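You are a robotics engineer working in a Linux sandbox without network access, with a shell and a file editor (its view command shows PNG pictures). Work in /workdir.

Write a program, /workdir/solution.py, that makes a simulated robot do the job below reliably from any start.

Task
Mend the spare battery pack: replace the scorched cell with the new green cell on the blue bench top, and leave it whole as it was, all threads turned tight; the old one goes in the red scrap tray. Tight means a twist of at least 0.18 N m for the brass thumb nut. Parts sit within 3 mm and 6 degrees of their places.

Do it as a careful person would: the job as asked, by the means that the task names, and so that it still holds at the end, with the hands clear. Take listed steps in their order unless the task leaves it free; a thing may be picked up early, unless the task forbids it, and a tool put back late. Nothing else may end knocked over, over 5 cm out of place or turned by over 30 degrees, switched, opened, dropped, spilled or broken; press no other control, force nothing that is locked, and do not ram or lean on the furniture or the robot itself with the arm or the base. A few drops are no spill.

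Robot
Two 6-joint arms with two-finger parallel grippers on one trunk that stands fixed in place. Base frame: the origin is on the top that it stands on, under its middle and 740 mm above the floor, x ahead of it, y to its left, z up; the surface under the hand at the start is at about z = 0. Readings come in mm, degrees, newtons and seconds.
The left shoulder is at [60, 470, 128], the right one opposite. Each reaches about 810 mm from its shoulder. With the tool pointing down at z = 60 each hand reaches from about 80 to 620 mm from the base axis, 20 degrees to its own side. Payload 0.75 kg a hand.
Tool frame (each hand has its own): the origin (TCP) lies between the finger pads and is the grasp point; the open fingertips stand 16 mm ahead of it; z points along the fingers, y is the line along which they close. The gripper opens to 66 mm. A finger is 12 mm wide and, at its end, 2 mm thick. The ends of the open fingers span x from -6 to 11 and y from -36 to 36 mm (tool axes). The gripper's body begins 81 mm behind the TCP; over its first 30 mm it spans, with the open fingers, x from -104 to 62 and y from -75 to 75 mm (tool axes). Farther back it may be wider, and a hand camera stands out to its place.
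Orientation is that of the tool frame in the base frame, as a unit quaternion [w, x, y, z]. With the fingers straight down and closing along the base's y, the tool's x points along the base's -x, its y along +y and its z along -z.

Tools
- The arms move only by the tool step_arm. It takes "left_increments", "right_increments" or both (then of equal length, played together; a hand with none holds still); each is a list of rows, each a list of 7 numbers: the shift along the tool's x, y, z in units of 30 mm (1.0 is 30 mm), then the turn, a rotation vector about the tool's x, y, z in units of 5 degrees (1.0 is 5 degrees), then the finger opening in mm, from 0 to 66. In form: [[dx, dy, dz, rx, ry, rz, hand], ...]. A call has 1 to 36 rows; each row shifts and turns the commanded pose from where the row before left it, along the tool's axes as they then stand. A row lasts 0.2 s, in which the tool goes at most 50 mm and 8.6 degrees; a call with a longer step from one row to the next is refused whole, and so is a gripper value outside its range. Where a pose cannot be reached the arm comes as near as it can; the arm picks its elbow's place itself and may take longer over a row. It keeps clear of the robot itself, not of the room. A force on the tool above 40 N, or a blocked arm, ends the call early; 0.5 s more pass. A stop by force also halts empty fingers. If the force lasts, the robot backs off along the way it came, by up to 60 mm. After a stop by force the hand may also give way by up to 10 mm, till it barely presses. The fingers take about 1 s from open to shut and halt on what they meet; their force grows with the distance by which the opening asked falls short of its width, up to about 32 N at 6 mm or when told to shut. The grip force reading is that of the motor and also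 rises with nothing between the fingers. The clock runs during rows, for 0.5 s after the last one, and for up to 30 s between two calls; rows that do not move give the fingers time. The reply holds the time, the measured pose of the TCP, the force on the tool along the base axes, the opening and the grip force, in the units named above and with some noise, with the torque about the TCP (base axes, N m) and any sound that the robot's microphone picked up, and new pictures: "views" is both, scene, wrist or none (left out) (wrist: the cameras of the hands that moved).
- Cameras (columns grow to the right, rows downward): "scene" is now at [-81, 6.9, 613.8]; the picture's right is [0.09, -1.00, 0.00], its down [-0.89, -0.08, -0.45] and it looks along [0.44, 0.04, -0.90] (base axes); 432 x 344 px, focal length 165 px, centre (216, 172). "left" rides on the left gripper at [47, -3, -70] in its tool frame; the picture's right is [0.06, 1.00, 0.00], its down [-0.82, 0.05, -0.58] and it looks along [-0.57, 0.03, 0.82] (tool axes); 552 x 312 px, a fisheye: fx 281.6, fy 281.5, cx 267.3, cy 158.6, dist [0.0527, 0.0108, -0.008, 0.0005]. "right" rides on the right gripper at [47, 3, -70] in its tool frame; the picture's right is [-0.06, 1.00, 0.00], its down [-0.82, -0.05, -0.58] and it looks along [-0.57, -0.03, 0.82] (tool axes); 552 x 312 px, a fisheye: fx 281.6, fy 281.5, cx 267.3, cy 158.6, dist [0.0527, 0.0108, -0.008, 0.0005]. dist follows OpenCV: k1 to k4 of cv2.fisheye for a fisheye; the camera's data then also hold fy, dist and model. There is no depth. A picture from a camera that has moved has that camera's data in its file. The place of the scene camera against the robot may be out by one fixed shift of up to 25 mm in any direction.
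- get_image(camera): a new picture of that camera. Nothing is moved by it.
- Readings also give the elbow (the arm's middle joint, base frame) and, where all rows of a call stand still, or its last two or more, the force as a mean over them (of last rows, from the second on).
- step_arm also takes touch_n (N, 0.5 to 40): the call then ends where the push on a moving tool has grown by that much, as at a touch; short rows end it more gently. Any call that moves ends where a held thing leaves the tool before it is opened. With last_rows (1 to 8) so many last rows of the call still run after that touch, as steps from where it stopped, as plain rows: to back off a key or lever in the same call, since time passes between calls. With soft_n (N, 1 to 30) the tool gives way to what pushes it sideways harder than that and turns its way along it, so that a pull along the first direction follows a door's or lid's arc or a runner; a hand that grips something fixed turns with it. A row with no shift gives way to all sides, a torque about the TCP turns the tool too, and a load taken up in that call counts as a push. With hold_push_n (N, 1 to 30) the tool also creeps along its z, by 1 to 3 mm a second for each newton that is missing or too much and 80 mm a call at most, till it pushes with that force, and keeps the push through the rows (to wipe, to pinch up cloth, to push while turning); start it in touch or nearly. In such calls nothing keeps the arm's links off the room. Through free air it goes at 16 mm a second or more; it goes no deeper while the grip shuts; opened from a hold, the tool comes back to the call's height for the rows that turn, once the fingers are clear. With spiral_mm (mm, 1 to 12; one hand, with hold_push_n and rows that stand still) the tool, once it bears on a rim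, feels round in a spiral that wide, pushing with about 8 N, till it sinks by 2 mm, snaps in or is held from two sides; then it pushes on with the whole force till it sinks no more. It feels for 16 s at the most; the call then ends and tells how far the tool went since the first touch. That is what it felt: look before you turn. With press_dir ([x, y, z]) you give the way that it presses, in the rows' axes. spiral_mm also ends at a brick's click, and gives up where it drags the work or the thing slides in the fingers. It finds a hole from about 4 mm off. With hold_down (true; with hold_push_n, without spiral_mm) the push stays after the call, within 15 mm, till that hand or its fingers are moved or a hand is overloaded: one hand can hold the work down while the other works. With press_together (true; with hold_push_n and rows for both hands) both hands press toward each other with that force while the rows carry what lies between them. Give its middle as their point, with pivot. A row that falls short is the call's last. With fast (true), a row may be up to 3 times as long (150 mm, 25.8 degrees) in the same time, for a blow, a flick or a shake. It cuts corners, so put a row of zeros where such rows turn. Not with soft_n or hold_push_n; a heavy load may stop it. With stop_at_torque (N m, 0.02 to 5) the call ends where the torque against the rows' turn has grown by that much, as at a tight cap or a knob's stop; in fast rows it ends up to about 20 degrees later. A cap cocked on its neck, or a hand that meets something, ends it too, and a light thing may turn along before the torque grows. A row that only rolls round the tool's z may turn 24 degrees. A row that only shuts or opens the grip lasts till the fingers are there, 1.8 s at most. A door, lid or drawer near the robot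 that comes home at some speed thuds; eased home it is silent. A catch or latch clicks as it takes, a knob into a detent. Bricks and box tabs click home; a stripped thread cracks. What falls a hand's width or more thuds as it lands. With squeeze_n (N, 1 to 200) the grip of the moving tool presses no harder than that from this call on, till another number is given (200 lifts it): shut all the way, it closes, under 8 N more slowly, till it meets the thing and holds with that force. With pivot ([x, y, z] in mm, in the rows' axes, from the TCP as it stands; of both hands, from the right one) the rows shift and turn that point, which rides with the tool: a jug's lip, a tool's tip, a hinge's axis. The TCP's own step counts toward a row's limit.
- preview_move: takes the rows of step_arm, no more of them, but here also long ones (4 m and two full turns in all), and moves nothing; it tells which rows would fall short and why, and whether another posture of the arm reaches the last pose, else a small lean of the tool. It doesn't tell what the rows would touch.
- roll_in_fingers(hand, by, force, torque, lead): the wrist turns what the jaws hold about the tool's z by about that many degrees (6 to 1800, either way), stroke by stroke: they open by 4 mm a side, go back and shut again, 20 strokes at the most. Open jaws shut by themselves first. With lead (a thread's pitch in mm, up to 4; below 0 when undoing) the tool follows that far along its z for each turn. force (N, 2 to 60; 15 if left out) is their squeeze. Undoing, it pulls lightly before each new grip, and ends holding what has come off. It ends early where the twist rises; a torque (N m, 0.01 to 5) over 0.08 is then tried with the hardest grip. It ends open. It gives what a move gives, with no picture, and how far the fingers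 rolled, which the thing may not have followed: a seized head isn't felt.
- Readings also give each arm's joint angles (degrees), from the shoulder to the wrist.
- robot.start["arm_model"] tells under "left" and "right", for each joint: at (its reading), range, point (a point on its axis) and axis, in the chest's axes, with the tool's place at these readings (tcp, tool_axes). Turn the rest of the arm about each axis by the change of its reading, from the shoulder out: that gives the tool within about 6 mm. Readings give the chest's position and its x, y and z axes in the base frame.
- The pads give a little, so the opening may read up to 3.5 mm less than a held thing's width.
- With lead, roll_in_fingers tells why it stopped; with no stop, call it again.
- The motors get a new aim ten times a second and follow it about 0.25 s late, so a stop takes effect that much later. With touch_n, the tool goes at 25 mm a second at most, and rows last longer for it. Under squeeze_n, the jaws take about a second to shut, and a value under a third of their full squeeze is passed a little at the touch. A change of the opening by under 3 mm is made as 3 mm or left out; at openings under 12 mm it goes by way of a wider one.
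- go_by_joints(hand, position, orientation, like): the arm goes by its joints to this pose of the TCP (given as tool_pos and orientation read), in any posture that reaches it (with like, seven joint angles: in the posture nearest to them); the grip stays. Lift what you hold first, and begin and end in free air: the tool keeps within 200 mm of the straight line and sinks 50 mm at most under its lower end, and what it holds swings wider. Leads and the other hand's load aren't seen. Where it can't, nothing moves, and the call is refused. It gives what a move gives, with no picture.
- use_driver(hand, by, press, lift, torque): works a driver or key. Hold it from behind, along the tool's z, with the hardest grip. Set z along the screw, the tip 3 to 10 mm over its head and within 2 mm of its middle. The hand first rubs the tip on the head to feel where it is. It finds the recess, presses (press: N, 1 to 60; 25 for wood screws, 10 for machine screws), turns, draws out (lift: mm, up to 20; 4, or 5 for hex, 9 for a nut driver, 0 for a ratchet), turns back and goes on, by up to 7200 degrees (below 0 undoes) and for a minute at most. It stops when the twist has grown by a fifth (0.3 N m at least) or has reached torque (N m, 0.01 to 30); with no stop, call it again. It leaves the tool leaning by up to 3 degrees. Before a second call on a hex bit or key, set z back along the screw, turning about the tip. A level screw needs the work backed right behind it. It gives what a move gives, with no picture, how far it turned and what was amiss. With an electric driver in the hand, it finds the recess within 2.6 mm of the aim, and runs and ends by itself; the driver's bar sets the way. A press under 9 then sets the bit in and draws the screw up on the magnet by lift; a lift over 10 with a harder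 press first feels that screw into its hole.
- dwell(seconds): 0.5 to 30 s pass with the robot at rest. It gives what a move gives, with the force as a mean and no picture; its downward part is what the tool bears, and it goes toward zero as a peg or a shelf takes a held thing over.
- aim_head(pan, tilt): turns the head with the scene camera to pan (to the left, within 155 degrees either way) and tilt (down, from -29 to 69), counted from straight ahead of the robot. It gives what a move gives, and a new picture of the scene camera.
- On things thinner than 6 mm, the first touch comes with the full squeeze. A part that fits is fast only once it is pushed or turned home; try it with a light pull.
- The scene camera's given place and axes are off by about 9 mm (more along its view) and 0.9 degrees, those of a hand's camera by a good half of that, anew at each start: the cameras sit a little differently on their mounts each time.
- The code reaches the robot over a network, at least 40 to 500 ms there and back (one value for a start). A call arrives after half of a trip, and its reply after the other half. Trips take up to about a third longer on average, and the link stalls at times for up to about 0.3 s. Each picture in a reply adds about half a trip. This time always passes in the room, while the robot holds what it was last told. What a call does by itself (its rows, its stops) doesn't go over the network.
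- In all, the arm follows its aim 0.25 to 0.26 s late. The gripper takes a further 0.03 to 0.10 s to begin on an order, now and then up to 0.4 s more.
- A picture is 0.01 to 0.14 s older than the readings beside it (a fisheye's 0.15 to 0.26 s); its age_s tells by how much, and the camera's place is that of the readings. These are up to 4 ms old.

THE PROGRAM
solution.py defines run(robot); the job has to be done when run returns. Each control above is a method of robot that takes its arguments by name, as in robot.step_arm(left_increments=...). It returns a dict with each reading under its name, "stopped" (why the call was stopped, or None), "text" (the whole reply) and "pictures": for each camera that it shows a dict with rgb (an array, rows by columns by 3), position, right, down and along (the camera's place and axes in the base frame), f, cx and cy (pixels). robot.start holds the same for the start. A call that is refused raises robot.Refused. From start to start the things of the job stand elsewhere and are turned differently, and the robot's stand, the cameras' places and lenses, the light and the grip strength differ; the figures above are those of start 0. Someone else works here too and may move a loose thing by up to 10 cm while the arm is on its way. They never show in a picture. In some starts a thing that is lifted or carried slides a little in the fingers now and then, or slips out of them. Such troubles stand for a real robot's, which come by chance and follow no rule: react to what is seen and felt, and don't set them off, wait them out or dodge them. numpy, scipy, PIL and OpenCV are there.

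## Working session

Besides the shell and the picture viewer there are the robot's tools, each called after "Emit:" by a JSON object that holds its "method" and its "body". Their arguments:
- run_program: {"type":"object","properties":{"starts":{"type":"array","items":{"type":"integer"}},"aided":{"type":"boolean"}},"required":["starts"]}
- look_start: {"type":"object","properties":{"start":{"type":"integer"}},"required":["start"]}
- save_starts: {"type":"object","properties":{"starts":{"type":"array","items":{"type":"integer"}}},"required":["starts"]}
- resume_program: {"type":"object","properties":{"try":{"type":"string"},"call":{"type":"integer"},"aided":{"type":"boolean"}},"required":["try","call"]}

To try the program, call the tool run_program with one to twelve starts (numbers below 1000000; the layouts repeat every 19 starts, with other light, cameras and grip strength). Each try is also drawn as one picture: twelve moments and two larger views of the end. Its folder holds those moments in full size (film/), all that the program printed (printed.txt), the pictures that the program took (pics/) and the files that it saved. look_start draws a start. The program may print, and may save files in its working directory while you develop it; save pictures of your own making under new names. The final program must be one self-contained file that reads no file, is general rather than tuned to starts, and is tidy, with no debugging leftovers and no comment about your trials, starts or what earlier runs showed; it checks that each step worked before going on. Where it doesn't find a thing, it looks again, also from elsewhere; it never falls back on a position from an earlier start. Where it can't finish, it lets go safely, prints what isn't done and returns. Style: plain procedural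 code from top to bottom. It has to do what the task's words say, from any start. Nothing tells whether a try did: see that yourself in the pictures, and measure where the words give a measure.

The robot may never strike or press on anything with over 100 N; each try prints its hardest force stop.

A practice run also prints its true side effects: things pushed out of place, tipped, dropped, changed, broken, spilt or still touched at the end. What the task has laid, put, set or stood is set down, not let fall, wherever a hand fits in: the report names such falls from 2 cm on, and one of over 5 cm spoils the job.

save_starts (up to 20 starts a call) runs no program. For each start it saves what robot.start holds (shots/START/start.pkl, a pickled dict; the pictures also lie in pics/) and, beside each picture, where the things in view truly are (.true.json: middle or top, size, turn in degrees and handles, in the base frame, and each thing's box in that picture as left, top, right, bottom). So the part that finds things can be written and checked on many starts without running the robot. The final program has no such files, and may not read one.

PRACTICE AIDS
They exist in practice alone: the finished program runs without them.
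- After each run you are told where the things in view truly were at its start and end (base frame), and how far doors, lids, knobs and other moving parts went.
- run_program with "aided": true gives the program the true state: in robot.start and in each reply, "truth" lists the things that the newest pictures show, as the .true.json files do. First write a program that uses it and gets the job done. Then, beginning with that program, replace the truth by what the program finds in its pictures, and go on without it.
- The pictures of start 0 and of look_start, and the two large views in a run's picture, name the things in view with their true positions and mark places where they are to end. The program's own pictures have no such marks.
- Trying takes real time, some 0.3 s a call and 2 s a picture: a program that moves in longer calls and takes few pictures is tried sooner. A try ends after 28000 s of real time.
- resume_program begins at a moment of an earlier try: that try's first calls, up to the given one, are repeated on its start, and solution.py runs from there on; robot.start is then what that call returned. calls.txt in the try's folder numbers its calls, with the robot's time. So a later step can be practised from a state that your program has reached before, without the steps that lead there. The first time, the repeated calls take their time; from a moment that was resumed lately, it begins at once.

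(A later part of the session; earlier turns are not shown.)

```bash
cd /workdir; ls; ls src dev runs; cat src/_head.py src/a_geom.py src/b_edges.py
```

```text
dev
pics
runs
shots
solution.py
src
start0
dev:
a.png
all.png
cal.pkl
core0.py
crop.py
e1.py
e2.py
edge.py
kin.py
lay.py
lib0.py
lib1.py
lib2.py
lib3.py
mont.py
plot.py
t1.py
t2.py
t3.py
t4.py
t5.py
t6.py
t7.py
t8.py
vis.py

runs:
002_start1
003_start7
004_start7
005_start0
005_start16
005_start4
006_start0
007_start0
008_start0
009_start0
010_start0
011_start0
012_start0
013_start0
014_start0
015_start0
016_start0
017_start0
018_start0

src:
_head.py
a_geom.py
b_edges.py
from types import SimpleNamespace as Record

import cv2
import numpy as np
from numpy.linalg import inv, norm
from scipy.spatial.transform import Rotation


# ------------------------------------------------------------------ geometry
# Poses are 4 x 4 matrices in millimetres; angles are in degrees.

def rotation(vector):
    return cv2.Rodrigues(np.radians(np.asarray(vector, float)))[0]


def rotation_vector(matrix):
    return Rotation.from_matrix(matrix[:3, :3]).as_rotvec(degrees=True)


def pose(position=(0, 0, 0), turn=(0, 0, 0)):
    """A pose from a position and a rotation (a vector or a matrix)."""
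    result = np.eye(4)
    result[:3, :3] = turn if np.ndim(turn) == 2 else rotation(turn)
    result[:3, 3] = position
    return result


def flat(x, y, z=0.0, yaw=0.0):
    return pose((x, y, z), (0, 0, yaw))


def nudged(base, step):
    """The pose after a shift and a turn (six numbers) along its own axes."""
    return base @ pose(step[:3], step[3:])


def difference(base, other):
    """The six numbers that nudge base onto other."""
    between = inv(base) @ other
    return np.r_[between[:3, 3], rotation_vector(between)]


def raised(base, height):
    return flat(0, 0, height) @ base


def placed(base, points):
    return np.asarray(points, float) @ base[:3, :3].T + base[:3, 3]


def heading(base):
    return np.degrees(np.arctan2(base[1, 0], base[0, 0]))


def tool_pose(position, yaw, pitch=0.0):
    """Fingers down, the camera looking toward yaw; pitch swings the fingers that way."""
    return flat(*position, yaw) @ pose(turn=(0, 180 - pitch, 0))


def squared(matrix):
    left, _, right = np.linalg.svd(np.array(matrix, float))
    return left @ right


# ------------------------------------------------------------------ shapes and their edges
# A shape is a list of upright blocks with rounded corners; one without height is a mark.

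def block(half_x, half_y, corner, bottom, top, colour=None, x=0.0, y=0.0, edges=True):
    return Record(half=np.array([half_x, half_y], float), corner=corner, bottom=bottom, top=top,
                  colour=colour, middle=np.array([x, y], float), edges=edges)


def disc(radius, bottom, top, colour=None, x=0.0, edges=True):
    return block(radius, radius, radius, bottom, top, colour, x, edges=edges)


def lifted(shape, height, x=0.0):
    return [Record(**{**vars(b), "bottom": b.bottom + height, "top": b.top + height,
                      "middle": b.middle + (x, 0)}) for b in shape]


def outline(b, spacing):
    """Points round a block and their outward normals, in plan."""
    inner = b.half - b.corner
    count = max(3, int(np.pi / 2 * b.corner / spacing * 1.5))
    points, normals = [], []
    for quarter, signs in enumerate(((1, 1), (-1, 1), (-1, -1), (1, -1))):
        angles = (quarter + (np.arange(count) + 0.5) / count) * np.pi / 2
        arc = np.c_[np.cos(angles), np.sin(angles)]
        side = np.array([-np.sin(quarter * np.pi / 2), np.cos(quarter * np.pi / 2)])
        length = 2 * inner[quarter % 2]
        steps = int(length / spacing)
        along = np.outer((np.arange(steps) + 0.5) * length / max(steps, 1), (-side[1], side[0]))
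        points += [inner * signs + b.corner * arc, inner * signs + b.corner * side + along]
        normals += [arc, np.tile(side, (steps, 1))]
    return np.vstack(points) + b.middle, np.vstack(normals)


def hidden_by(b, points, eye):
    """Which points does the block hide from the eye?"""
    rays = eye - points
    rays[np.abs(rays) < 1e-9] = 1e-9
    low = (np.r_[b.middle - b.half, b.bottom] + 0.05 - points) / rays
    high = (np.r_[b.middle + b.half, b.top] - 0.05 - points) / rays
    enter, leave = np.minimum(low, high).max(1), np.maximum(low, high).min(1)
    if b.corner == b.half[0]:
        offset = points[:, :2] - b.middle
        square = (rays[:, :2] ** 2).sum(1)
        nearest = -(offset * rays[:, :2]).sum(1) / square
        depth = nearest ** 2 - ((offset ** 2).sum(1) - b.corner ** 2) / square
        enter = np.maximum(enter, nearest - np.sqrt(np.maximum(depth, 0)))
        leave = np.minimum(leave, nearest + np.sqrt(np.maximum(depth, 0)))
    return (leave > np.maximum(enter, 0) + 1e-6) & (enter < 1)


def visible_edges(shape, eye, spacing=2.5):
    """Edge points that the eye sees, with their directions and the number of their block."""
    found = []
    for number, b in enumerate(shape):
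        if not b.edges:
            continue
        plan, normals = outline(b, spacing)
        facing = ((eye[:2] - plan) * normals).sum(1) > 0
        along = np.c_[-normals[:, 1], normals[:, 0], np.zeros(len(plan))]
        points, directions = [], []
        for z, open_to_eye in ((b.top, eye[2] > b.top), (b.bottom, eye[2] < b.bottom)):
            if z == b.top or b.top > b.bottom:
                shown = facing | open_to_eye
                points.append(np.c_[plan, np.full(len(plan), z)][shown])
                directions.append(along[shown])
            if b.top == b.bottom:
                break
        heights = np.arange(b.bottom + spacing / 2, b.top, spacing)
        for k in np.flatnonzero(facing != np.roll(facing, 1)):
            centre = plan[k] - b.corner * normals[k]
            to_eye = eye[:2] - centre
            angle = np.arctan2(to_eye[1], to_eye[0]) + (-1 if facing[k] else 1) * np.arccos(
                min(1.0, b.corner / norm(to_eye)))
            rim = centre + b.corner * np.array([np.cos(angle), np.sin(angle)])
            points.append(np.c_[np.tile(rim, (len(heights), 1)), heights])
            directions.append(np.tile((0.0, 0.0, 1.0), (len(heights), 1)))
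        points, directions = np.vstack(points), np.vstack(directions)
        shown = np.ones(len(points), bool)
        for other in shape:
            if other is not b and other.top > other.bottom:
                shown &= ~hidden_by(other, points, eye)
        found.append((points[shown], directions[shown], np.full(shown.sum(), number)))
    return [np.concatenate(part) for part in zip(*found)]


def project(picture, points):
    """Pixels of points given in the camera's axes."""
    lens = picture.lens
    radius = np.hypot(points[..., 0], points[..., 1]) + 1e-9
    if lens.get("model") == "fisheye":
        angle = np.arctan2(radius, points[..., 2])
        spread = angle * np.polyval([*lens["dist"][::-1], 1], np.minimum(angle, 1.4) ** 2)
    else:
        spread = radius / np.maximum(points[..., 2], 1e-3)
    focal = (lens["f"], lens.get("fy", lens["f"]))
    return points[..., :2] * (spread / radius)[..., None] * focal + (lens["cx"], lens["cy"])


def sample(image, pixels):
    grid = np.clip(pixels, -1e4, 1e4).astype(np.float32)
    return cv2.remap(image, grid if grid.ndim == 3 else grid[:, None], None, cv2.INTER_LINEAR)


def nearest_edges(picture, pixels, normals, reach):
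    """How far along each normal the likeliest edge lies, how strong it is and whether it can be seen."""
    steps = np.arange(-reach - 1, reach + 1.01, 0.5)
    lines = pixels[:, None] + steps[:, None] * normals[:, None]
    across = (normals[:, ::-1] * (1.2, -1.2))[:, None]
    profile = sum(sample(picture.rgb, lines + side * across) for side in (-1, 0, 1)) / 3
    slope = norm(profile[:, 2:] - profile[:, :-2], axis=2)
    steps, clear = steps[1:-1], sample(picture.clear, lines)[:, 1:-1] > 0.99
    peak = np.zeros_like(clear)
    peak[:, 1:-1] = (slope[:, 1:-1] >= slope[:, :-2]) & (slope[:, 1:-1] > slope[:, 2:])
    merit = (peak & clear) * np.sqrt(slope) * np.exp(-(steps / reach) ** 2)
    rows, best = np.arange(len(pixels)), np.clip(merit.argmax(1), 1, len(steps) - 2)
    before, top, after = (slope[rows, best + k] for k in (-1, 0, 1))
    offset = steps[best] + np.clip((before - after) / np.minimum(before - 2 * top + after, -1e-6), -2, 2) / 4
    return offset, top * (merit[rows, best] > 0), clear[:, len(steps) // 2]


def fit_edges(picture, edges_for, seen_from, prior, covariance, start=None, reaches=(7, 5, 3.5, 2.5, 2, 2)):
    """Adjust a state so that a shape's edges lie on the picture's.

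    seen_from(state) is the shape's pose in the camera's axes, edges_for(eye) its edges.
    """
    stiffness = inv(covariance)
    state = np.array(prior if start is None else start, float)
    result = Record(state=state, covariance=covariance, support=0.0, share=0.0)
    for reach in reaches:
        relative = seen_from(state)
        points, directions, blocks = edges_for(inv(relative)[:3, 3])
        pixels = project(picture, placed(relative, points))
        tangents = project(picture, placed(relative, points + 0.1 * directions)) - pixels
        normals = tangents[:, ::-1] * (1, -1) / (norm(tangents, axis=1, keepdims=True) + 1e-12)
        if len(points) < 8:
            return result
        offsets, strength, clear = nearest_edges(picture, pixels, normals, reach)
        used = clear & (strength > 2.5)
        if used.sum() < 8:
            return result
        by_pose = np.stack([((project(picture, placed(nudged(relative, step), points)) - pixels)
                             * normals).sum(1) for step in np.eye(6) * 0.01], 1) / 0.01
        by_state = np.stack([difference(relative, seen_from(state + step))
                             for step in np.eye(len(state)) * 0.01], 1) / 0.01
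        slopes, width = by_pose @ by_state, max(0.6, 0.3 * reach)
        trust = used * np.minimum(strength / 12, 1) / width ** 2 / max(2, used.sum() / 60)
        change = np.zeros(len(state))
        for _ in range(5):
            weights = trust / (1 + ((offsets - slopes @ change) / width) ** 2) ** 2
            normal = slopes.T @ (slopes * weights[:, None]) + stiffness
            change = np.linalg.solve(normal, slopes.T @ (weights * offsets) - stiffness @ (state - prior))
        state = state + change
    agree = used * np.exp(-(offsets - slopes @ change) ** 2)
    strain = (state - prior) @ stiffness @ (state - prior)
    return Record(state=state, covariance=inv(normal), share=agree.sum() / clear.sum(), seen=clear.sum(),
                  support=(agree * np.minimum(strength / 12, 1)).sum() - strain,
                  agree=agree, blocks=blocks, clear=clear)
```

```bash
cd /workdir; cat dev/core0.py dev/lib2.py dev/lib3.py; cat dev/lay.py
```

```text
import pickle
for f in ('_head','a_geom','b_edges'): exec(open(f'/workdir/src/{f}.py').read())
np.set_printoptions(suppress=True, precision=2, linewidth=200)
def mkpic(p,width=66):
    clear=np.zeros(p['rgb'].shape[:2],np.float32); clear[2:-2,2:-2]=1
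    return Record(lens=p,rgb=cv2.GaussianBlur(p['rgb'].astype(np.float32),(0,0),0.7),clear=clear,read=pose(p['position'],squared(np.array([p['right'],p['down'],p['along']]).T)),width=width)
def ovl(pic,pts,rel,s=2,img=None,col=(0,255,0),flip=True):
    if img is None: img=cv2.resize(pic.lens['rgb'][...,::-1].copy(),None,fx=s,fy=s,interpolation=cv2.INTER_CUBIC)
    X=placed(rel,pts)
    for u in (project(pic,X[X[:,2]>1])+.5)*s-.5: cv2.circle(img,tuple(int(v) for v in np.round(np.clip(u,-1e3,1e4)*16)),10,col,-1,cv2.LINE_AA,4)
    return img
def nominal(st,h):
    m=st['arm_model'][h]; T=pose(np.array(m['tcp'])+st['chest position'],squared(np.array(m['tool_axes']).T)); return inv(T)@mkpic(st['pictures'][h]).read
import numpy as np, cv2, json, pickle
from scipy.spatial.transform import Rotation as Rot
np.set_printoptions(suppress=True, precision=2, linewidth=200)
DOWN = np.array([[-1.,0,0],[0,1,0],[0,0,-1]])
def rz(d): return Rot.from_euler('z', d, degrees=True).as_matrix()
def ry(d): return Rot.from_euler('y', d, degrees=True).as_matrix()
def rx(d): return Rot.from_euler('x', d, degrees=True).as_matrix()
def quat2R(q): return Rot.from_quat([q[1],q[2],q[3],q[0]]).as_matrix()
class S: pass
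def pose(h): return np.array(S.last[h+'_tool_pos']), quat2R(S.last[h+'_orientation'])
def init(robot):
    S.robot=robot; S.last=robot.start; S.grip={h:min(66,robot.start[h+'_gripper_width']) for h in ('left','right')}
    S.log=[robot.start]; S.cmd={h:pose(h) for h in ('left','right')}; S.verbose=True
def truth(name,r=None):
    return [t for t in (r or S.robot.start)['truth'] if name in t['name']]
def rows_to(p0,R0,p1,R1,grip,step=30,turn=7):
    rv=Rot.from_matrix(R0.T@R1).as_rotvec()
    n=int(max(1,np.ceil(np.linalg.norm(p1-p0)/step),np.ceil(np.degrees(np.linalg.norm(rv))/turn)))
    rows=[];R=R0
    for i in range(n):
        rows.append(list(R.T@(p1-p0)/n/30)+list(np.degrees(rv)/n/5)+[grip])
        R=R@Rot.from_rotvec(rv/n).as_matrix()
    return [[float(v) for v in r] for r in rows]
def call(name,**kw):
    r=getattr(S.robot,name)(**kw); r['call']=(name,kw); S.log.append(r)
    if 'left_tool_pos' in r: S.last=r
    return r
def step(h,rows,**kw): return call('step_arm',**{h+'_increments':rows},**kw)
def show(h,tag=''):
    if not S.verbose: return
    p,R=pose(h); r=S.last
    print(len(S.log)-1,tag,h[0],'t',r['time_s'],'p',p,'rot',Rot.from_matrix(R@DOWN.T).as_euler('xyz',degrees=True).round(1),'F',r[h+'_ft_force'],'T',r[h+'_torque'],'w',r[h+'_gripper_width'],r[h+'_grasp_force'],r['stopped'] or '')
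def go(h,p,R=None,step_=30,**kw):
    p0,R0=S.cmd[h]
    if R is None: R=R0
    p=np.array(p,float)
    rows=rows_to(p0,R0,p,R,S.grip[h],step_)
    while rows:
        step(h,rows[:36],**kw); rows=rows[36:]
    S.cmd[h]=(p,R); S.last['cmd']=(h,p,R)
    if S.last['stopped']: S.cmd[h]=pose(h)
    show(h,'go %s'%p.round(1))
    return S.last
def grip(h,w,n=1,**kw):
    S.grip[h]=w; step(h,[[0,0,0,0,0,0,w]]*n,**kw); show(h,'grip %s'%w)
def pic(c):
    r=call('get_image',camera=c); r['state']={k:v for k,v in S.last.items() if k not in('pictures','text','truth','state')}; return r
def dump():
    pickle.dump(S.log,open('log.pkl','wb'))
def rv(v): return Rot.from_rotvec(np.radians(v)).as_matrix()
J6=[0,1,3,4,5,6]
def fk(m,q,axes=False):
    R=np.eye(3); t=np.zeros(3); A=[];Pp=[]
    for k,j in enumerate(J6):
        a=np.array(m['axis'][j]); a=a/np.linalg.norm(a); p=np.array(m['point'][j])+[0,0,128]
        A.append(R@a); Pp.append(R@p+t)
        Rj=rv(a*(q[k]-m['at'][j])); t=t+R@(p-Rj@p); R=R@Rj
    Rt=np.array(m['tool_axes']).T; u,_,v=np.linalg.svd(Rt)
    out=R@(np.array(m['tcp'])+[0,0,128])+t, R@u@v
    return out+(np.array(A),np.array(Pp)) if axes else out
def q6(h): return np.array(S.last[h+'_joint angles'])[J6]
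def ik(m,p,R,q):
    q=q.copy()
    for i in range(60):
        p0,R0,A,Pp=fk(m,q,True)
        e=np.r_[p-p0,200*Rot.from_matrix(R@R0.T).as_rotvec()]
        if np.linalg.norm(e)<0.01: break
        J=np.vstack([np.cross(A,p0-Pp).T,200*A.T])
        d=np.degrees(np.linalg.solve(J.T@J+np.eye(6)*10,J.T@e)); q+=d*min(1,15/np.abs(d).max())
    return q
OFF={'left':np.array([-0.98,-0.4,0.1,1.34,0.56,2.84]),'right':np.array([0,0,0,0,0,4.])}
MODEL=pickle.load(open('/workdir/shots/0/start.pkl','rb'))['arm_model'] if False else None
def toread(h,p,R):
    m=S.model[h]; q=ik(m,np.array(p,float),R,q6(h)); return fk(m,q-OFF[h])
def goT(h,p,R,settle=0,**kw):
    pr,Rr=toread(h,p,R); go(h,pr,Rr,**kw)
    for i in range(settle):
        p1,R1=pose(h); pc,Rc=S.cmd[h]
        if np.linalg.norm(p1-pr)<0.7: break
        go(h,pc+0.8*(pr-p1),Rot.from_rotvec(0.8*Rot.from_matrix(Rr@R1.T).as_rotvec()).as_matrix()@Rc)
    print('   true',fk(S.model[h],q6(h)+OFF[h])[0],'want',np.array(p))
def extra(r):
    return [l for l in r['text'].split('\n') if not l.startswith(('left_','right_','chest','time_s'))]
def short(r):
    return [(t['name'][-10:],t.get('centre'),t.get('size'),t.get('yaw'),t.get('tilt'),t.get('foot_top_z')) for t in r.get('truth',[]) if not any(k in t['name'] for k in('leaflet','meter','goggles','scrap'))]
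MODEL0= {'left': {'at': [49.38, 1.59, 0.0, 75.8, -0.02, 103.44, 49.2], 'range': [[-175.0, 175.0], [-104.0, 70.0], [0.0, 0.0], [2.0, 178.0], [-175.0, 175.0], [-105.0, 126.0], [-175.0, 175.0]], 'point': [[60.0, 470.0, -48.0], [60.0, 470.0, 0.0], [60.0, 470.0, 0.0], [104.2, 418.5, 298.3], [231.3, 270.3, 341.9], [294.8, 196.3, 363.8], [293.8, 197.5, 259.0]], 'axis': [[0.0, 0.0, -1.0], [0.759, 0.6511, 0.0], [0.0, 0.0, 0.0], [0.759, 0.6511, 0.0], [-0.6354, 0.7407, -0.2183], [0.759, 0.6511, 0.0003], [0.0093, -0.0112, 0.9999]], 'slides': [False, False, False, False, False, False, False], 'tcp': [293.0, 198.5, 164.0], 'tool_axes': [[-1.0, 0.0022, 0.0085], [0.0023, 0.9999, 0.0112], [-0.0085, 0.0112, -0.9999]]}, 'right': {'at': [61.57, 26.58, 0.0, 45.08, 0.06, 109.31, 61.33], 'range': [[-175.0, 175.0], [-104.0, 70.0], [0.0, 0.0], [2.0, 178.0], [-175.0, 175.0], [-105.0, 126.0], [-175.0, 175.0]], 'point': [[60.0, -470.0, -48.0], [60.0, -470.0, 0.0], [60.0, -470.0, 0.0], [149.3, -305.1, 241.7], [239.6, -138.2, 304.6], [284.8, -54.7, 336.0], [283.9, -56.2, 231.3]], 'axis': [[0.0, 0.0, 1.0], [-0.8794, 0.4761, 0.0], [0.0, 0.0, 0.0], [-0.8794, 0.4761, 0.0], [0.4519, 0.8348, 0.3146], [-0.8796, 0.4758, 0.001], [-0.009, -0.0144, -0.9999]], 'slides': [False, False, False, False, False, False, False], 'tcp': [283.1, -57.6, 136.3], 'tool_axes': [[-1.0, -0.0038, 0.0082], [-0.0039, 0.9999, -0.0144], [-0.0082, -0.0144, -0.9999]]}}
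import time
DEAD=np.array([0.15,0.45,0.4,0.1,0.15,0.12])
def qfine(h):
    m=S.model[h]; q0=q6(h); p,R=pose(h); p0,R0,A,Pp=fk(m,q0,True)
    J=np.vstack([np.radians(np.cross(A,p0-Pp).T)/0.08,A.T/0.05,np.eye(6)/0.035])
    e=np.r_[(p-p0)/0.08,Rot.from_matrix(R@R0.T).as_rotvec(degrees=True)/0.05,np.zeros(6)]
    return q0+np.linalg.lstsq(J,e,rcond=None)[0]
def tpose(h): return fk(S.model[h],qfine(h)+OFF[h])
def goP(h,p,R,tol=0.6,n=5,step_=30,**kw):
    m=S.model[h]; p=np.array(p,float)
    if not hasattr(S,'bias'): S.bias={'left':np.zeros(6),'right':np.zeros(6)}
    q=qfine(h); qt=ik(m,p,R,q+OFF[h])-OFF[h]; qc=ik(m,*S.cmd[h],q); v=S.verbose; S.verbose=False
    for i in range(n):
        e=qt-q; need=np.abs(e)>0.04; d=np.sign(e)*need
        qn=np.where(need,qt+S.bias[h]+DEAD*d*(0.5 if i==0 else 1),qc)
        if i>0:
            stuck=need&(d==dl)&(np.abs(q-ql)<0.05); qn=np.where(stuck,qc+e+0.05*d,qn)
        go(h,*fk(m,qn),step_=step_,**kw); ql=q; q=qfine(h); qc=qn; dl=d
        if S.last['stopped']: break
        mv=np.abs(q-ql)>0.08
        S.bias[h]=np.where(mv,qc-q-DEAD*np.sign(q-ql),np.clip(S.bias[h],qc-q-DEAD,qc-q+DEAD))
        pt,Rt=tpose(h)
        if np.linalg.norm(pt-p)<tol: break
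    S.verbose=v; pt,Rt=tpose(h)
    print(len(S.log)-1,'goP',p,'err',pt-p,Rot.from_matrix(Rt@R.T).as_rotvec(degrees=True),'it',i+1,'F',S.last[h+'_ft_force'],S.last['stopped'] or '')
def rel(h,rows,**kw):
    p,R=S.cmd[h]
    for r in rows:
        p=p+R@np.array(r[:3])*30; R=R@rv(np.array(r[3:6])*5)
    step(h,rows,**kw); S.cmd[h]=(p,R); S.grip[h]=rows[-1][6]
    if S.last['stopped']: S.cmd[h]=pose(h)
    return S.last
def roll(a,w,per=23.5):
    n=int(np.ceil(abs(a)/per)); return [[0,0,0,0,0,a/n/5,w]]*n
def still(w,n=1): return [[0,0,0,0,0,0,w]]*n
def dz(d,w,n=1): return [[0,0,d/30/n,0,0,0,w]]*n
def err6(h,p,R):
    pt,Rt=tpose(h); return np.r_[p-pt,Rot.from_matrix(R@Rt.T).as_rotvec(degrees=True)]
def shift(h,d,st=30,tail=0,**kw):
    p0,R0=S.cmd[h]; d=np.r_[d,0,0,0][:6]; p1=p0+d[:3]; R1=rv(d[3:])@R0
    rows=rows_to(p0,R0,p1,R1,S.grip[h],st)+still(S.grip[h],tail)
    S.cmd[h]=(p1,R1)
    while rows:
        step(h,rows[:36],**kw); rows=rows[36:]
        if S.last['stopped']: S.cmd[h]=pose(h); print('STOP',S.last['stopped']); return
def goto(h,p,R,n=1,st=30):
    for i in range(n):
        m=S.model[h]; q=qfine(h); pr,Rr=fk(m,ik(m,np.array(p,float),R,q+OFF[h])-OFF[h]); p1,R1=fk(m,q)
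        if np.linalg.norm(pr-p1)>25:
            p0,R0=S.cmd[h]; shift(h,np.r_[pr-p0,Rot.from_matrix(Rr@R0.T).as_rotvec(degrees=True)],st)
        else: shift(h,err6(h,p,R)*(1 if i==0 else 0.7),st)
def glide(h,p,R,z0,dz_=1.5,log=None):
    "descend from z0 above p while steering"
    p=np.array(p,float)
    goto(h,p+[0,0,z0+6],R,2); shift(h,[0,0,-6],2)
    for i in range(30):
        e=err6(h,p,R)
        if log is not None: log.append(e)
        if e[2]>-0.8: break
        q=qfine(h); pt,Rt=tpose(h); lever=-200*Rt[:,2]
        lat=np.r_[e[:2],0]*0.7
        tilt=np.degrees(np.cross(-lever,lat))/200**2
        d=np.r_[lat[:2],-min(dz_,-e[2]),tilt[:2],0.6*e[5]]
        shift(h,d)
    return e
def tr(name): return [(t['centre'],t['yaw'],t['tilt']) for t in S.robot.preview_move(left_increments=[[0,0,0,0,0,0,S.grip['left']]])['truth'] if name in t['name']]
import json,glob,numpy as np,cv2,pickle
def things(s):
    out={}
    for f in glob.glob(f'/workdir/shots/{s}/pics/*.true.json'):
        for t in json.load(open(f))['things']:
            k=t['name']+(str(t['centre']) if 'nut' in t['name'] else ''); out[k]=t
    return out
if __name__=='__main__':
  ims=[]
  for s in range(19):
    T=things(s); st=pickle.load(open(f'/workdir/shots/{s}/start.pkl','rb'))
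    im=np.full((290,470,3),255,np.uint8); P=lambda x,y:(int(235-y/3),int(250-x/3))
    for k,t in T.items():
        if 'size' in t and 'centre' in t:
            a=np.radians(t['yaw']); c=np.array(t['centre'][:2]); hx,hy=t['size'][0]/2,t['size'][1]/2
            if t['tilt']>45: hy=35
            pts=[c+np.array([[np.cos(a),-np.sin(a)],[np.sin(a),np.cos(a)]])@[i*hx,j*hy] for i,j in((1,1),(1,-1),(-1,-1),(-1,1))]
            cv2.polylines(im,[np.array([P(*p) for p in pts])],True,(0,0,255) if 'tray' in k else (0,150,0) if 'cell' in k else (0,0,0))
        elif 'centre' in t: cv2.circle(im,P(*t['centre'][:2]),4,(255,0,0))
    for y in(470,-470):
        for r in(70,520): cv2.circle(im,P(60,y),r//3,(180,180,180))
    cv2.circle(im,P(0,0),15,(0,0,0))
    for h in('left','right'): cv2.drawMarker(im,P(*st[h+'_tool_pos'][:2]),(255,0,255),0,8)
    cv2.putText(im,str(s),(5,20),0,0.7,(0,0,0)); cv2.rectangle(im,(0,0),(469,289),(0,0,0)); ims.append(im)
    b=[t for k,t in T.items() if 'base' in k or 'hood' in k][0]; c=np.array(b['centre'][:2]); d=np.array([np.cos(np.radians(b['yaw'])),np.sin(np.radians(b['yaw']))])
    L=lambda p:int(np.linalg.norm(p-[60,470])); R=lambda p:int(np.linalg.norm(p-[60,-470]))
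    print(s,c,b['yaw'],'L',L(c-92*d),L(c),L(c+92*d),'R',R(c-92*d),R(c),R(c+92*d),st['left_tool_pos'],st['right_tool_pos'],st['arm_model']['left']['point'][0])
  ims.append(ims[0]*0)
  cv2.imwrite('/workdir/dev/a.png',np.vstack([np.hstack(ims[i:i+4]) for i in range(0,20,4)]))
```

```bash
cd /workdir; python3 dev/lay.py; cat shots/0/pics/*scene*.true.json | head -c 3500; ls shots/0/pics; cat dev/mont.py dev/crop.py
```

```text
0 [175.  52.] -95.0 L 348 433 520 R 625 534 443 [292.9, 198.5, 292.1] [283.0, -57.8, 264.2] [60.0, 470.0, -48.0]
1 [254. 160.] -130.0 L 348 365 403 R 744 659 575 [300.3, 354.2, 353.4] [300.7, -469.5, 325.3] [60.0, 470.0, -48.0]
2 [140. 156.] -15.0 L 290 324 377 R 649 631 625 [279.8, 375.0, 303.4] [301.1, -469.7, 325.4] [60.0, 470.0, -48.0]
3 [155. 118.] -86.0 L 274 364 455 R 685 595 506 [384.8, 390.7, 296.8] [300.8, -469.6, 324.7] [60.0, 470.0, -48.0]
4 [207.  92.] -51.0 L 319 405 493 R 639 580 531 [307.7, 174.2, 265.7] [286.9, -36.5, 264.5] [60.0, 470.0, -48.0]
5 [178. 106.] -117.0 L 324 382 452 R 677 587 499 [411.9, 382.3, 265.2] [300.5, -469.4, 324.9] [60.0, 470.0, -48.0]
6 [226. 257.] -112.0 L 237 270 326 R 836 745 655 [346.0, 361.1, 266.1] [300.4, -469.8, 324.8] [60.0, 470.0, -48.0]
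7 [211. 180.] -132.0 L 307 326 369 R 749 667 588 [267.4, 374.5, 326.8] [300.7, -470.1, 325.1] [60.0, 470.0, -48.0]
8 [156. 162.] -53.0 L 238 322 410 R 706 639 578 [398.6, 424.6, 266.1] [300.3, -470.4, 325.4] [60.0, 470.0, -48.0]
9 [111. 149.] -84.0 L 233 325 416 R 711 621 530 [324.7, 381.9, 266.9] [300.7, -470.5, 325.3] [60.0, 470.0, -48.0]
10 [168. 178.] -122.0 L 265 311 374 R 742 656 573 [305.9, 464.9, 291.8] [300.6, -470.8, 325.1] [60.0, 470.0, -48.0]
11 [297. 115.] -146.0 L 436 426 437 R 709 631 557 [297.2, 191.3, 265.1] [287.7, -27.1, 264.2] [60.0, 470.0, -48.0]
12 [ 48. 194.] -112.0 L 192 276 364 R 749 664 580 [273.6, 361.7, 338.0] [300.3, -470.1, 324.9] [60.0, 470.0, -48.0]
13 [267. 160.] -64.0 L 281 372 464 R 731 663 600 [327.3, 320.9, 266.3] [300.6, -470.0, 325.0] [60.0, 470.0, -48.0]
14 [269. 181.] -25.0 L 279 356 439 R 701 683 678 [336.0, 351.2, 299.3] [300.5, -469.5, 324.8] [60.0, 470.0, -48.0]
15 [163.   1.] -96.0 L 393 480 568 R 573 482 390 [334.1, 113.2, 264.4] [310.6, -167.7, 265.7] [60.0, 470.0, -48.0]
16 [202. 102.] -80.0 L 304 394 485 R 674 589 506 [289.1, 204.1, 290.8] [286.0, -40.9, 264.4] [60.0, 470.0, -48.0]
17 [182.  -8.] -88.0 L 403 493 583 R 566 477 390 [287.1, 30.6, 264.6] [325.2, -262.1, 289.9] [60.0, 470.0, -48.0]
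18 [160. 133.] -120.0 L 295 351 420 R 698 611 526 [270.5, 386.1, 331.1] [300.8, -469.4, 324.8] [60.0, 470.0, -48.0]
{"time_s": 0.0, "things": [{"name": "battery pack base", "centre": [175.0, 52.0, 63.0], "size": [240.0, 92.0, 126.0], "yaw": -95.0, "tilt": 0, "foot_top_z": [0.0, 126.0], "box": [178, 170, 242, 197]}, {"name": "green cell", "centre": [302.0, -79.0, 22.0], "size": [32.0, 32.0, 70.0], "yaw": -90.0, "tilt": 90, "foot_top_z": [5.0, 39.0], "box": [241, 145, 249, 163]}, {"name": "battery pack hood", "centre": [175.0, 52.0, 65.0], "size": [221.0, 55.0, 102.0], "yaw": -95.0, "tilt": 0, "foot_top_z": [14.0, 116.0], "box": [176, 156, 243, 191]}, {"name": "brass thumb nut", "centre": [183.0, 144.0, 124.0], "size": [26.0, 26.0, 16.0], "yaw": -95.0, "tilt": 0, "foot_top_z": [116.0, 132.0], "box": [178, 158, 187, 166]}, {"name": "brass thumb nut", "centre": [166.0, -39.0, 124.0], "size": [26.0, 26.0, 16.0], "yaw": -95.0, "tilt": 0, "foot_top_z": [116.0, 132.0], "box": [233, 166, 241, 175]}, {"name": "scrap", "top": [340.0, -205.0, 4.0], "size": [104.0, 124.0], "yaw": -90.0}, {"name": "battery leaflet", "centre": [499.0, 217.0, 133.0], "size": [420.0, 193.0, 265.0], "yaw": -82.0, "tilt": 0, "foot_top_z": [0.0, 265.0], "box": [119, 52, 229, 136]}, {"name": "red scrap tray", "centre": [340.0, -205.0, 16.0], "size": [110.0, 130.0, 32.0], "yaw": -90.0, "tilt": 0, "foot_top_z": [0.0, 32.0], "box": [261, 135, 290, 165]}, {"name": "bench meter range knob", "centre": [474.0, 529.0, 50.0], "handles": [[475.0, 529.0, 50.0]], "moves": "turns", "axis": [1.0, 0.09, 0.0], "pivot": [485.0, 530.0, 50.0], "now": 0.0, "shut_open": [0.0, 180.0], "box": [112, 107, 121, 116]}]}000_left.json
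000_left.png
000_left.true.json
000_right.json
000_right.png
000_right.true.json
000_scene.json
000_scene.png
000_scene.true.json
import sys, cv2, numpy as np
def mont(files, out, cols=2, scale=1.5, rot=True, label=True):
    ims=[]
    for f in files:
        a=cv2.imread(f) if isinstance(f,str) else f
        if isinstance(f,str) and rot and ('left' in f or 'right' in f): a=a[::-1,::-1].copy()
        a=cv2.resize(a,None,fx=scale,fy=scale,interpolation=cv2.INTER_CUBIC if scale>=1 else cv2.INTER_AREA)
        if label and isinstance(f,str): cv2.putText(a,f.split('/')[-1][:-4],(4,16),cv2.FONT_HERSHEY_SIMPLEX,0.55,(0,255,255),1,cv2.LINE_AA)
        ims.append(a)
    H=max(i.shape[0] for i in ims); W=max(i.shape[1] for i in ims)
    rows=(len(ims)+cols-1)//cols
    M=np.zeros((rows*H,cols*W,3),np.uint8)
    for k,a in enumerate(ims):
        M[k//cols*H:k//cols*H+a.shape[0],k%cols*W:k%cols*W+a.shape[1]]=a
    cv2.imwrite(out,M)
if __name__=='__main__':
    import argparse
    p=argparse.ArgumentParser(); p.add_argument('files',nargs='+'); p.add_argument('-o',default='/workdir/dev/a.png'); p.add_argument('-c',type=int,default=2); p.add_argument('-s',type=float,default=1.5); p.add_argument('--norot',action='store_true')
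    a=p.parse_args(); mont(a.files,a.o,a.c,a.s,not a.norot)
import sys,cv2,numpy as np
sys.path.insert(0,'/workdir/dev')
from mont import mont
def crop(f,x,y,w,h,s):
    a=cv2.imread(f)
    if 'scene' not in f: a=a[::-1,::-1]
    return cv2.resize(a[max(y,0):y+h,max(x,0):x+w].copy(),None,fx=s,fy=s,interpolation=cv2.INTER_CUBIC)
```

View /workdir/dev/a.png

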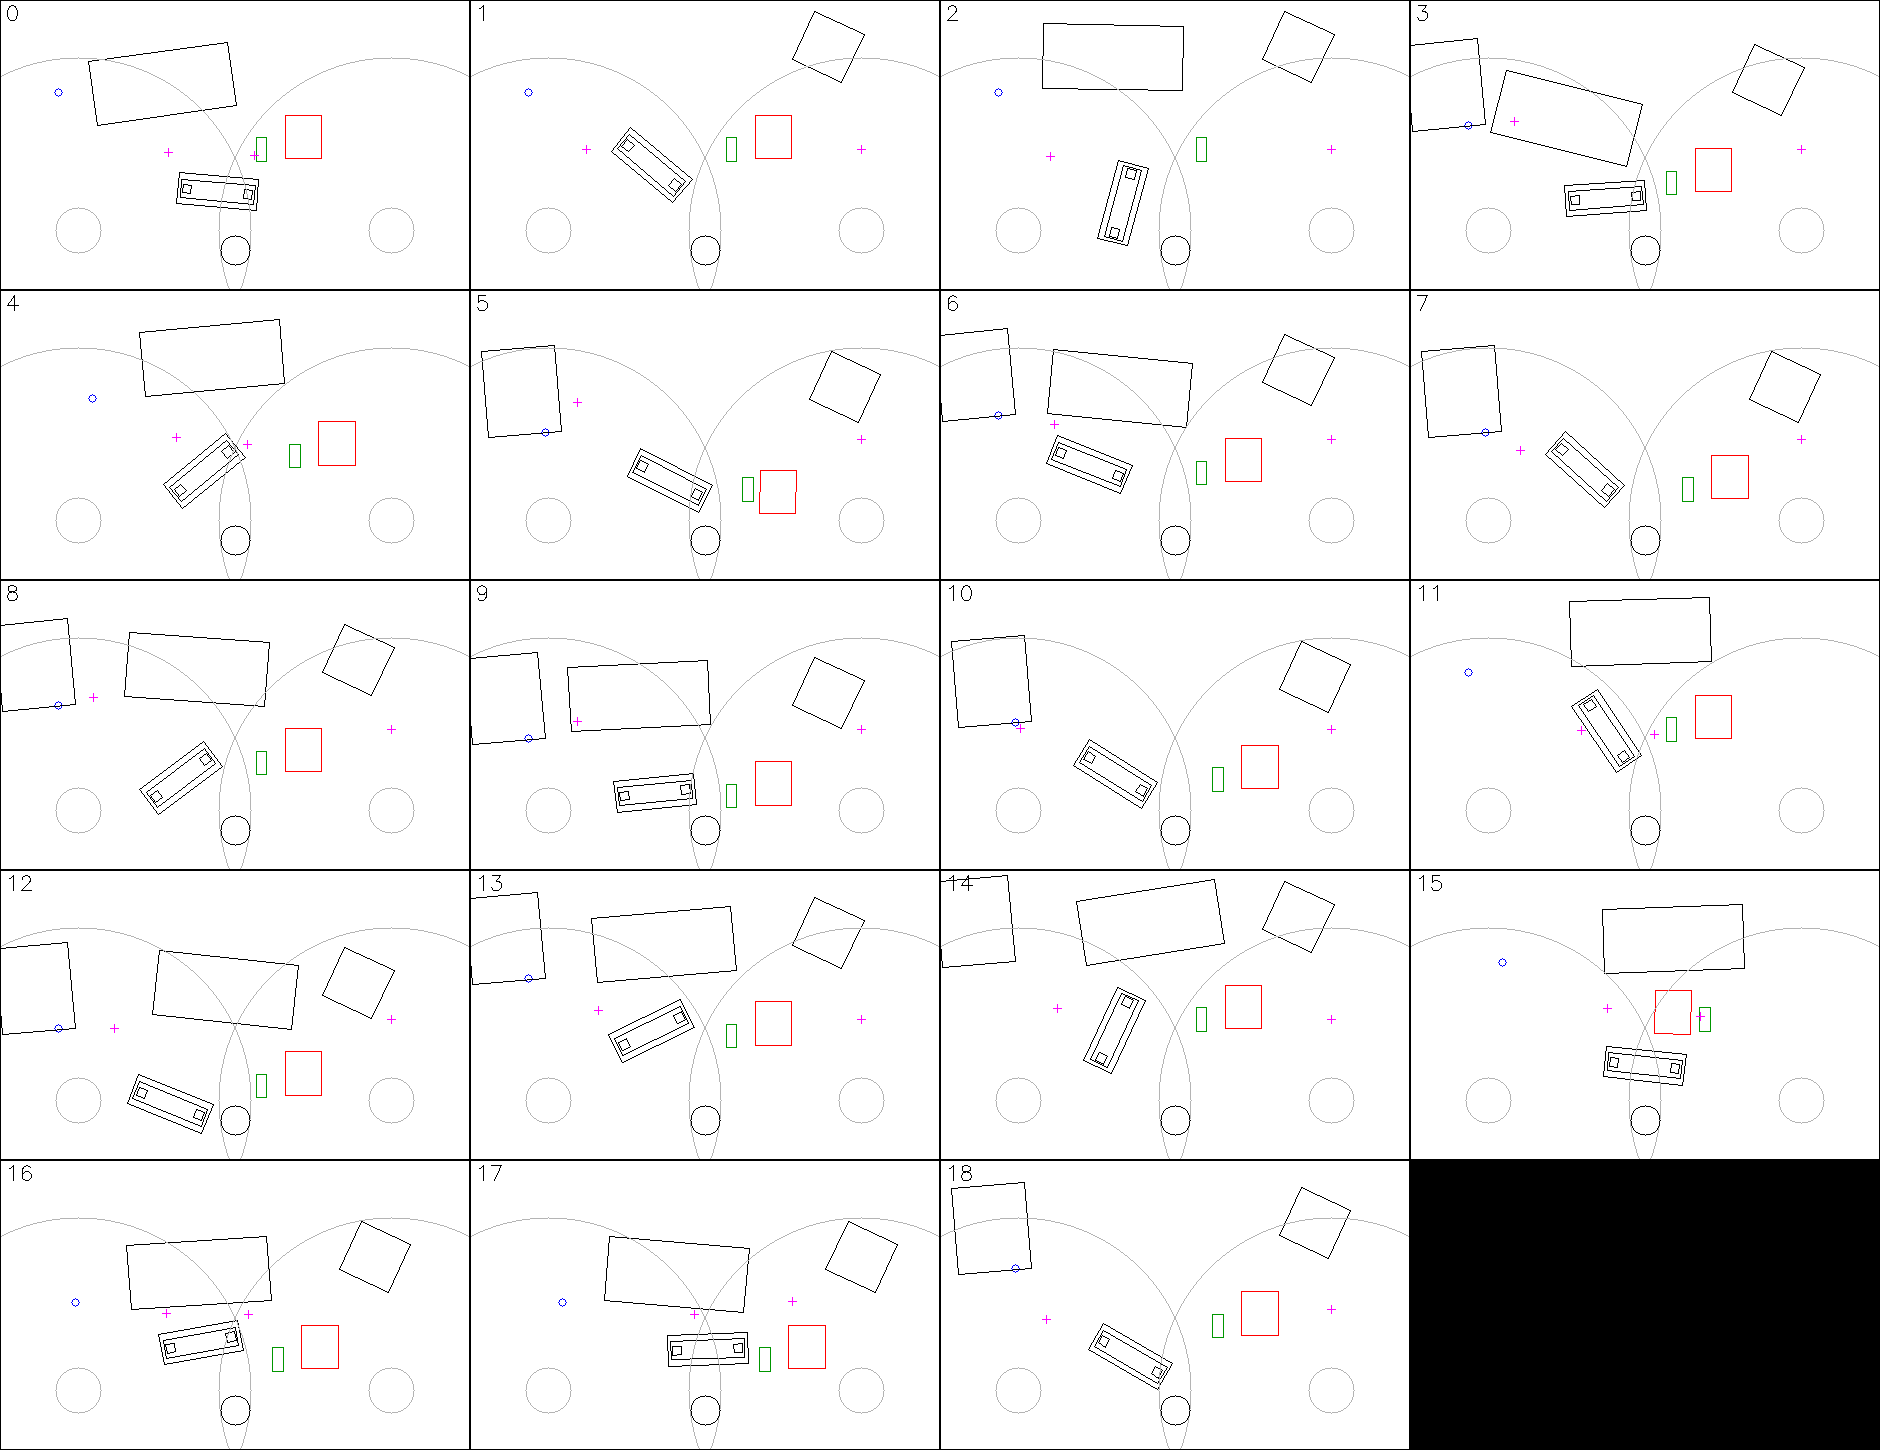

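View /workdir/start0/pics/000_scene.png

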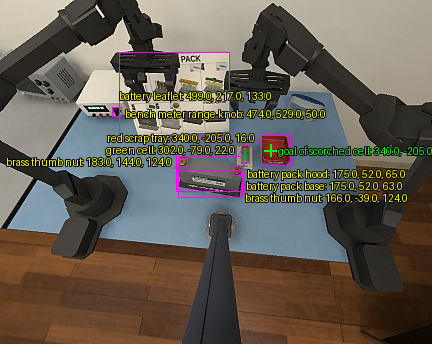

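```bash
cd /workdir; ls runs/005_start0/pics | head -80 | tr '\n' ' '; echo; ls runs/009_start0/pics | grep png | tr '\n' ' '; echo; ls runs/010_start0/pics | grep png| tr '\n' ' '; echo;  ls runs/018_start0/pics | grep png| tr '\n' ' '; python3 dev/mont.py $(ls runs/010_start0/pics/*left.png | head -24) -c 4 -s 0.85
```

```text
000_left.json 000_left.png 000_right.json 000_right.png 000_scene.json 000_scene.png 003_left.json 003_left.png 006_left.json 006_left.png 008_left.json 008_left.png 010_left.json 010_left.png 015_left.json 015_left.png 018_left.json 018_left.png 022_left.json 022_left.png 025_left.json 025_left.png 028_left.json 028_left.png 032_left.json 032_left.png 035_left.json 035_left.png 038_left.json 038_left.png 042_left.json 042_left.png 045_left.json 045_left.png 049_left.json 049_left.png 052_left.json 052_left.png 055_left.json 055_left.png 059_left.json 059_left.png 062_left.json 062_left.png 066_left.json 066_left.png 069_left.json 069_left.png 073_left.json 073_left.png 076_left.json 076_left.png 079_left.json 079_left.png 083_left.json 083_left.png 086_left.json 086_left.png 090_left.json 090_left.png 093_left.json 093_left.png 097_right.json 097_right.png 099_right.json 099_right.png 101_right.json 101_right.png 104_right.json 104_right.png 109_right.json 109_right.png 112_right.json 112_right.png 116_right.json 116_right.png 119_right.json 119_right.png 123_right.json 123_right.png 
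065_left.png 080_left.png 082_left.png 086_left.png 098_left.png 118_left.png 132_left.png 134_left.png 143_left.png 150_left.png 156_left.png 158_left.png 161_right.png 164_right.png 168_right.png 171_right.png 174_right.png 175_left.png 188_left.png 190_left.png 193_left.png 195_left.png 
196_left.png 415_left.png 419_left.png 424_left.png 428_left.png 432_left.png 436_left.png 440_left.png 444_left.png 448_left.png 452_left.png 457_left.png 461_left.png 470_left.png 472_left.png 475_left.png 478_left.png 490_left.png 493_left.png 499_left.png 505_left.png 507_left.png 510_left.png 514_left.png 525_left.png 528_left.png 530_left.png 532_left.png 
058_left.png 157_left.png 
```

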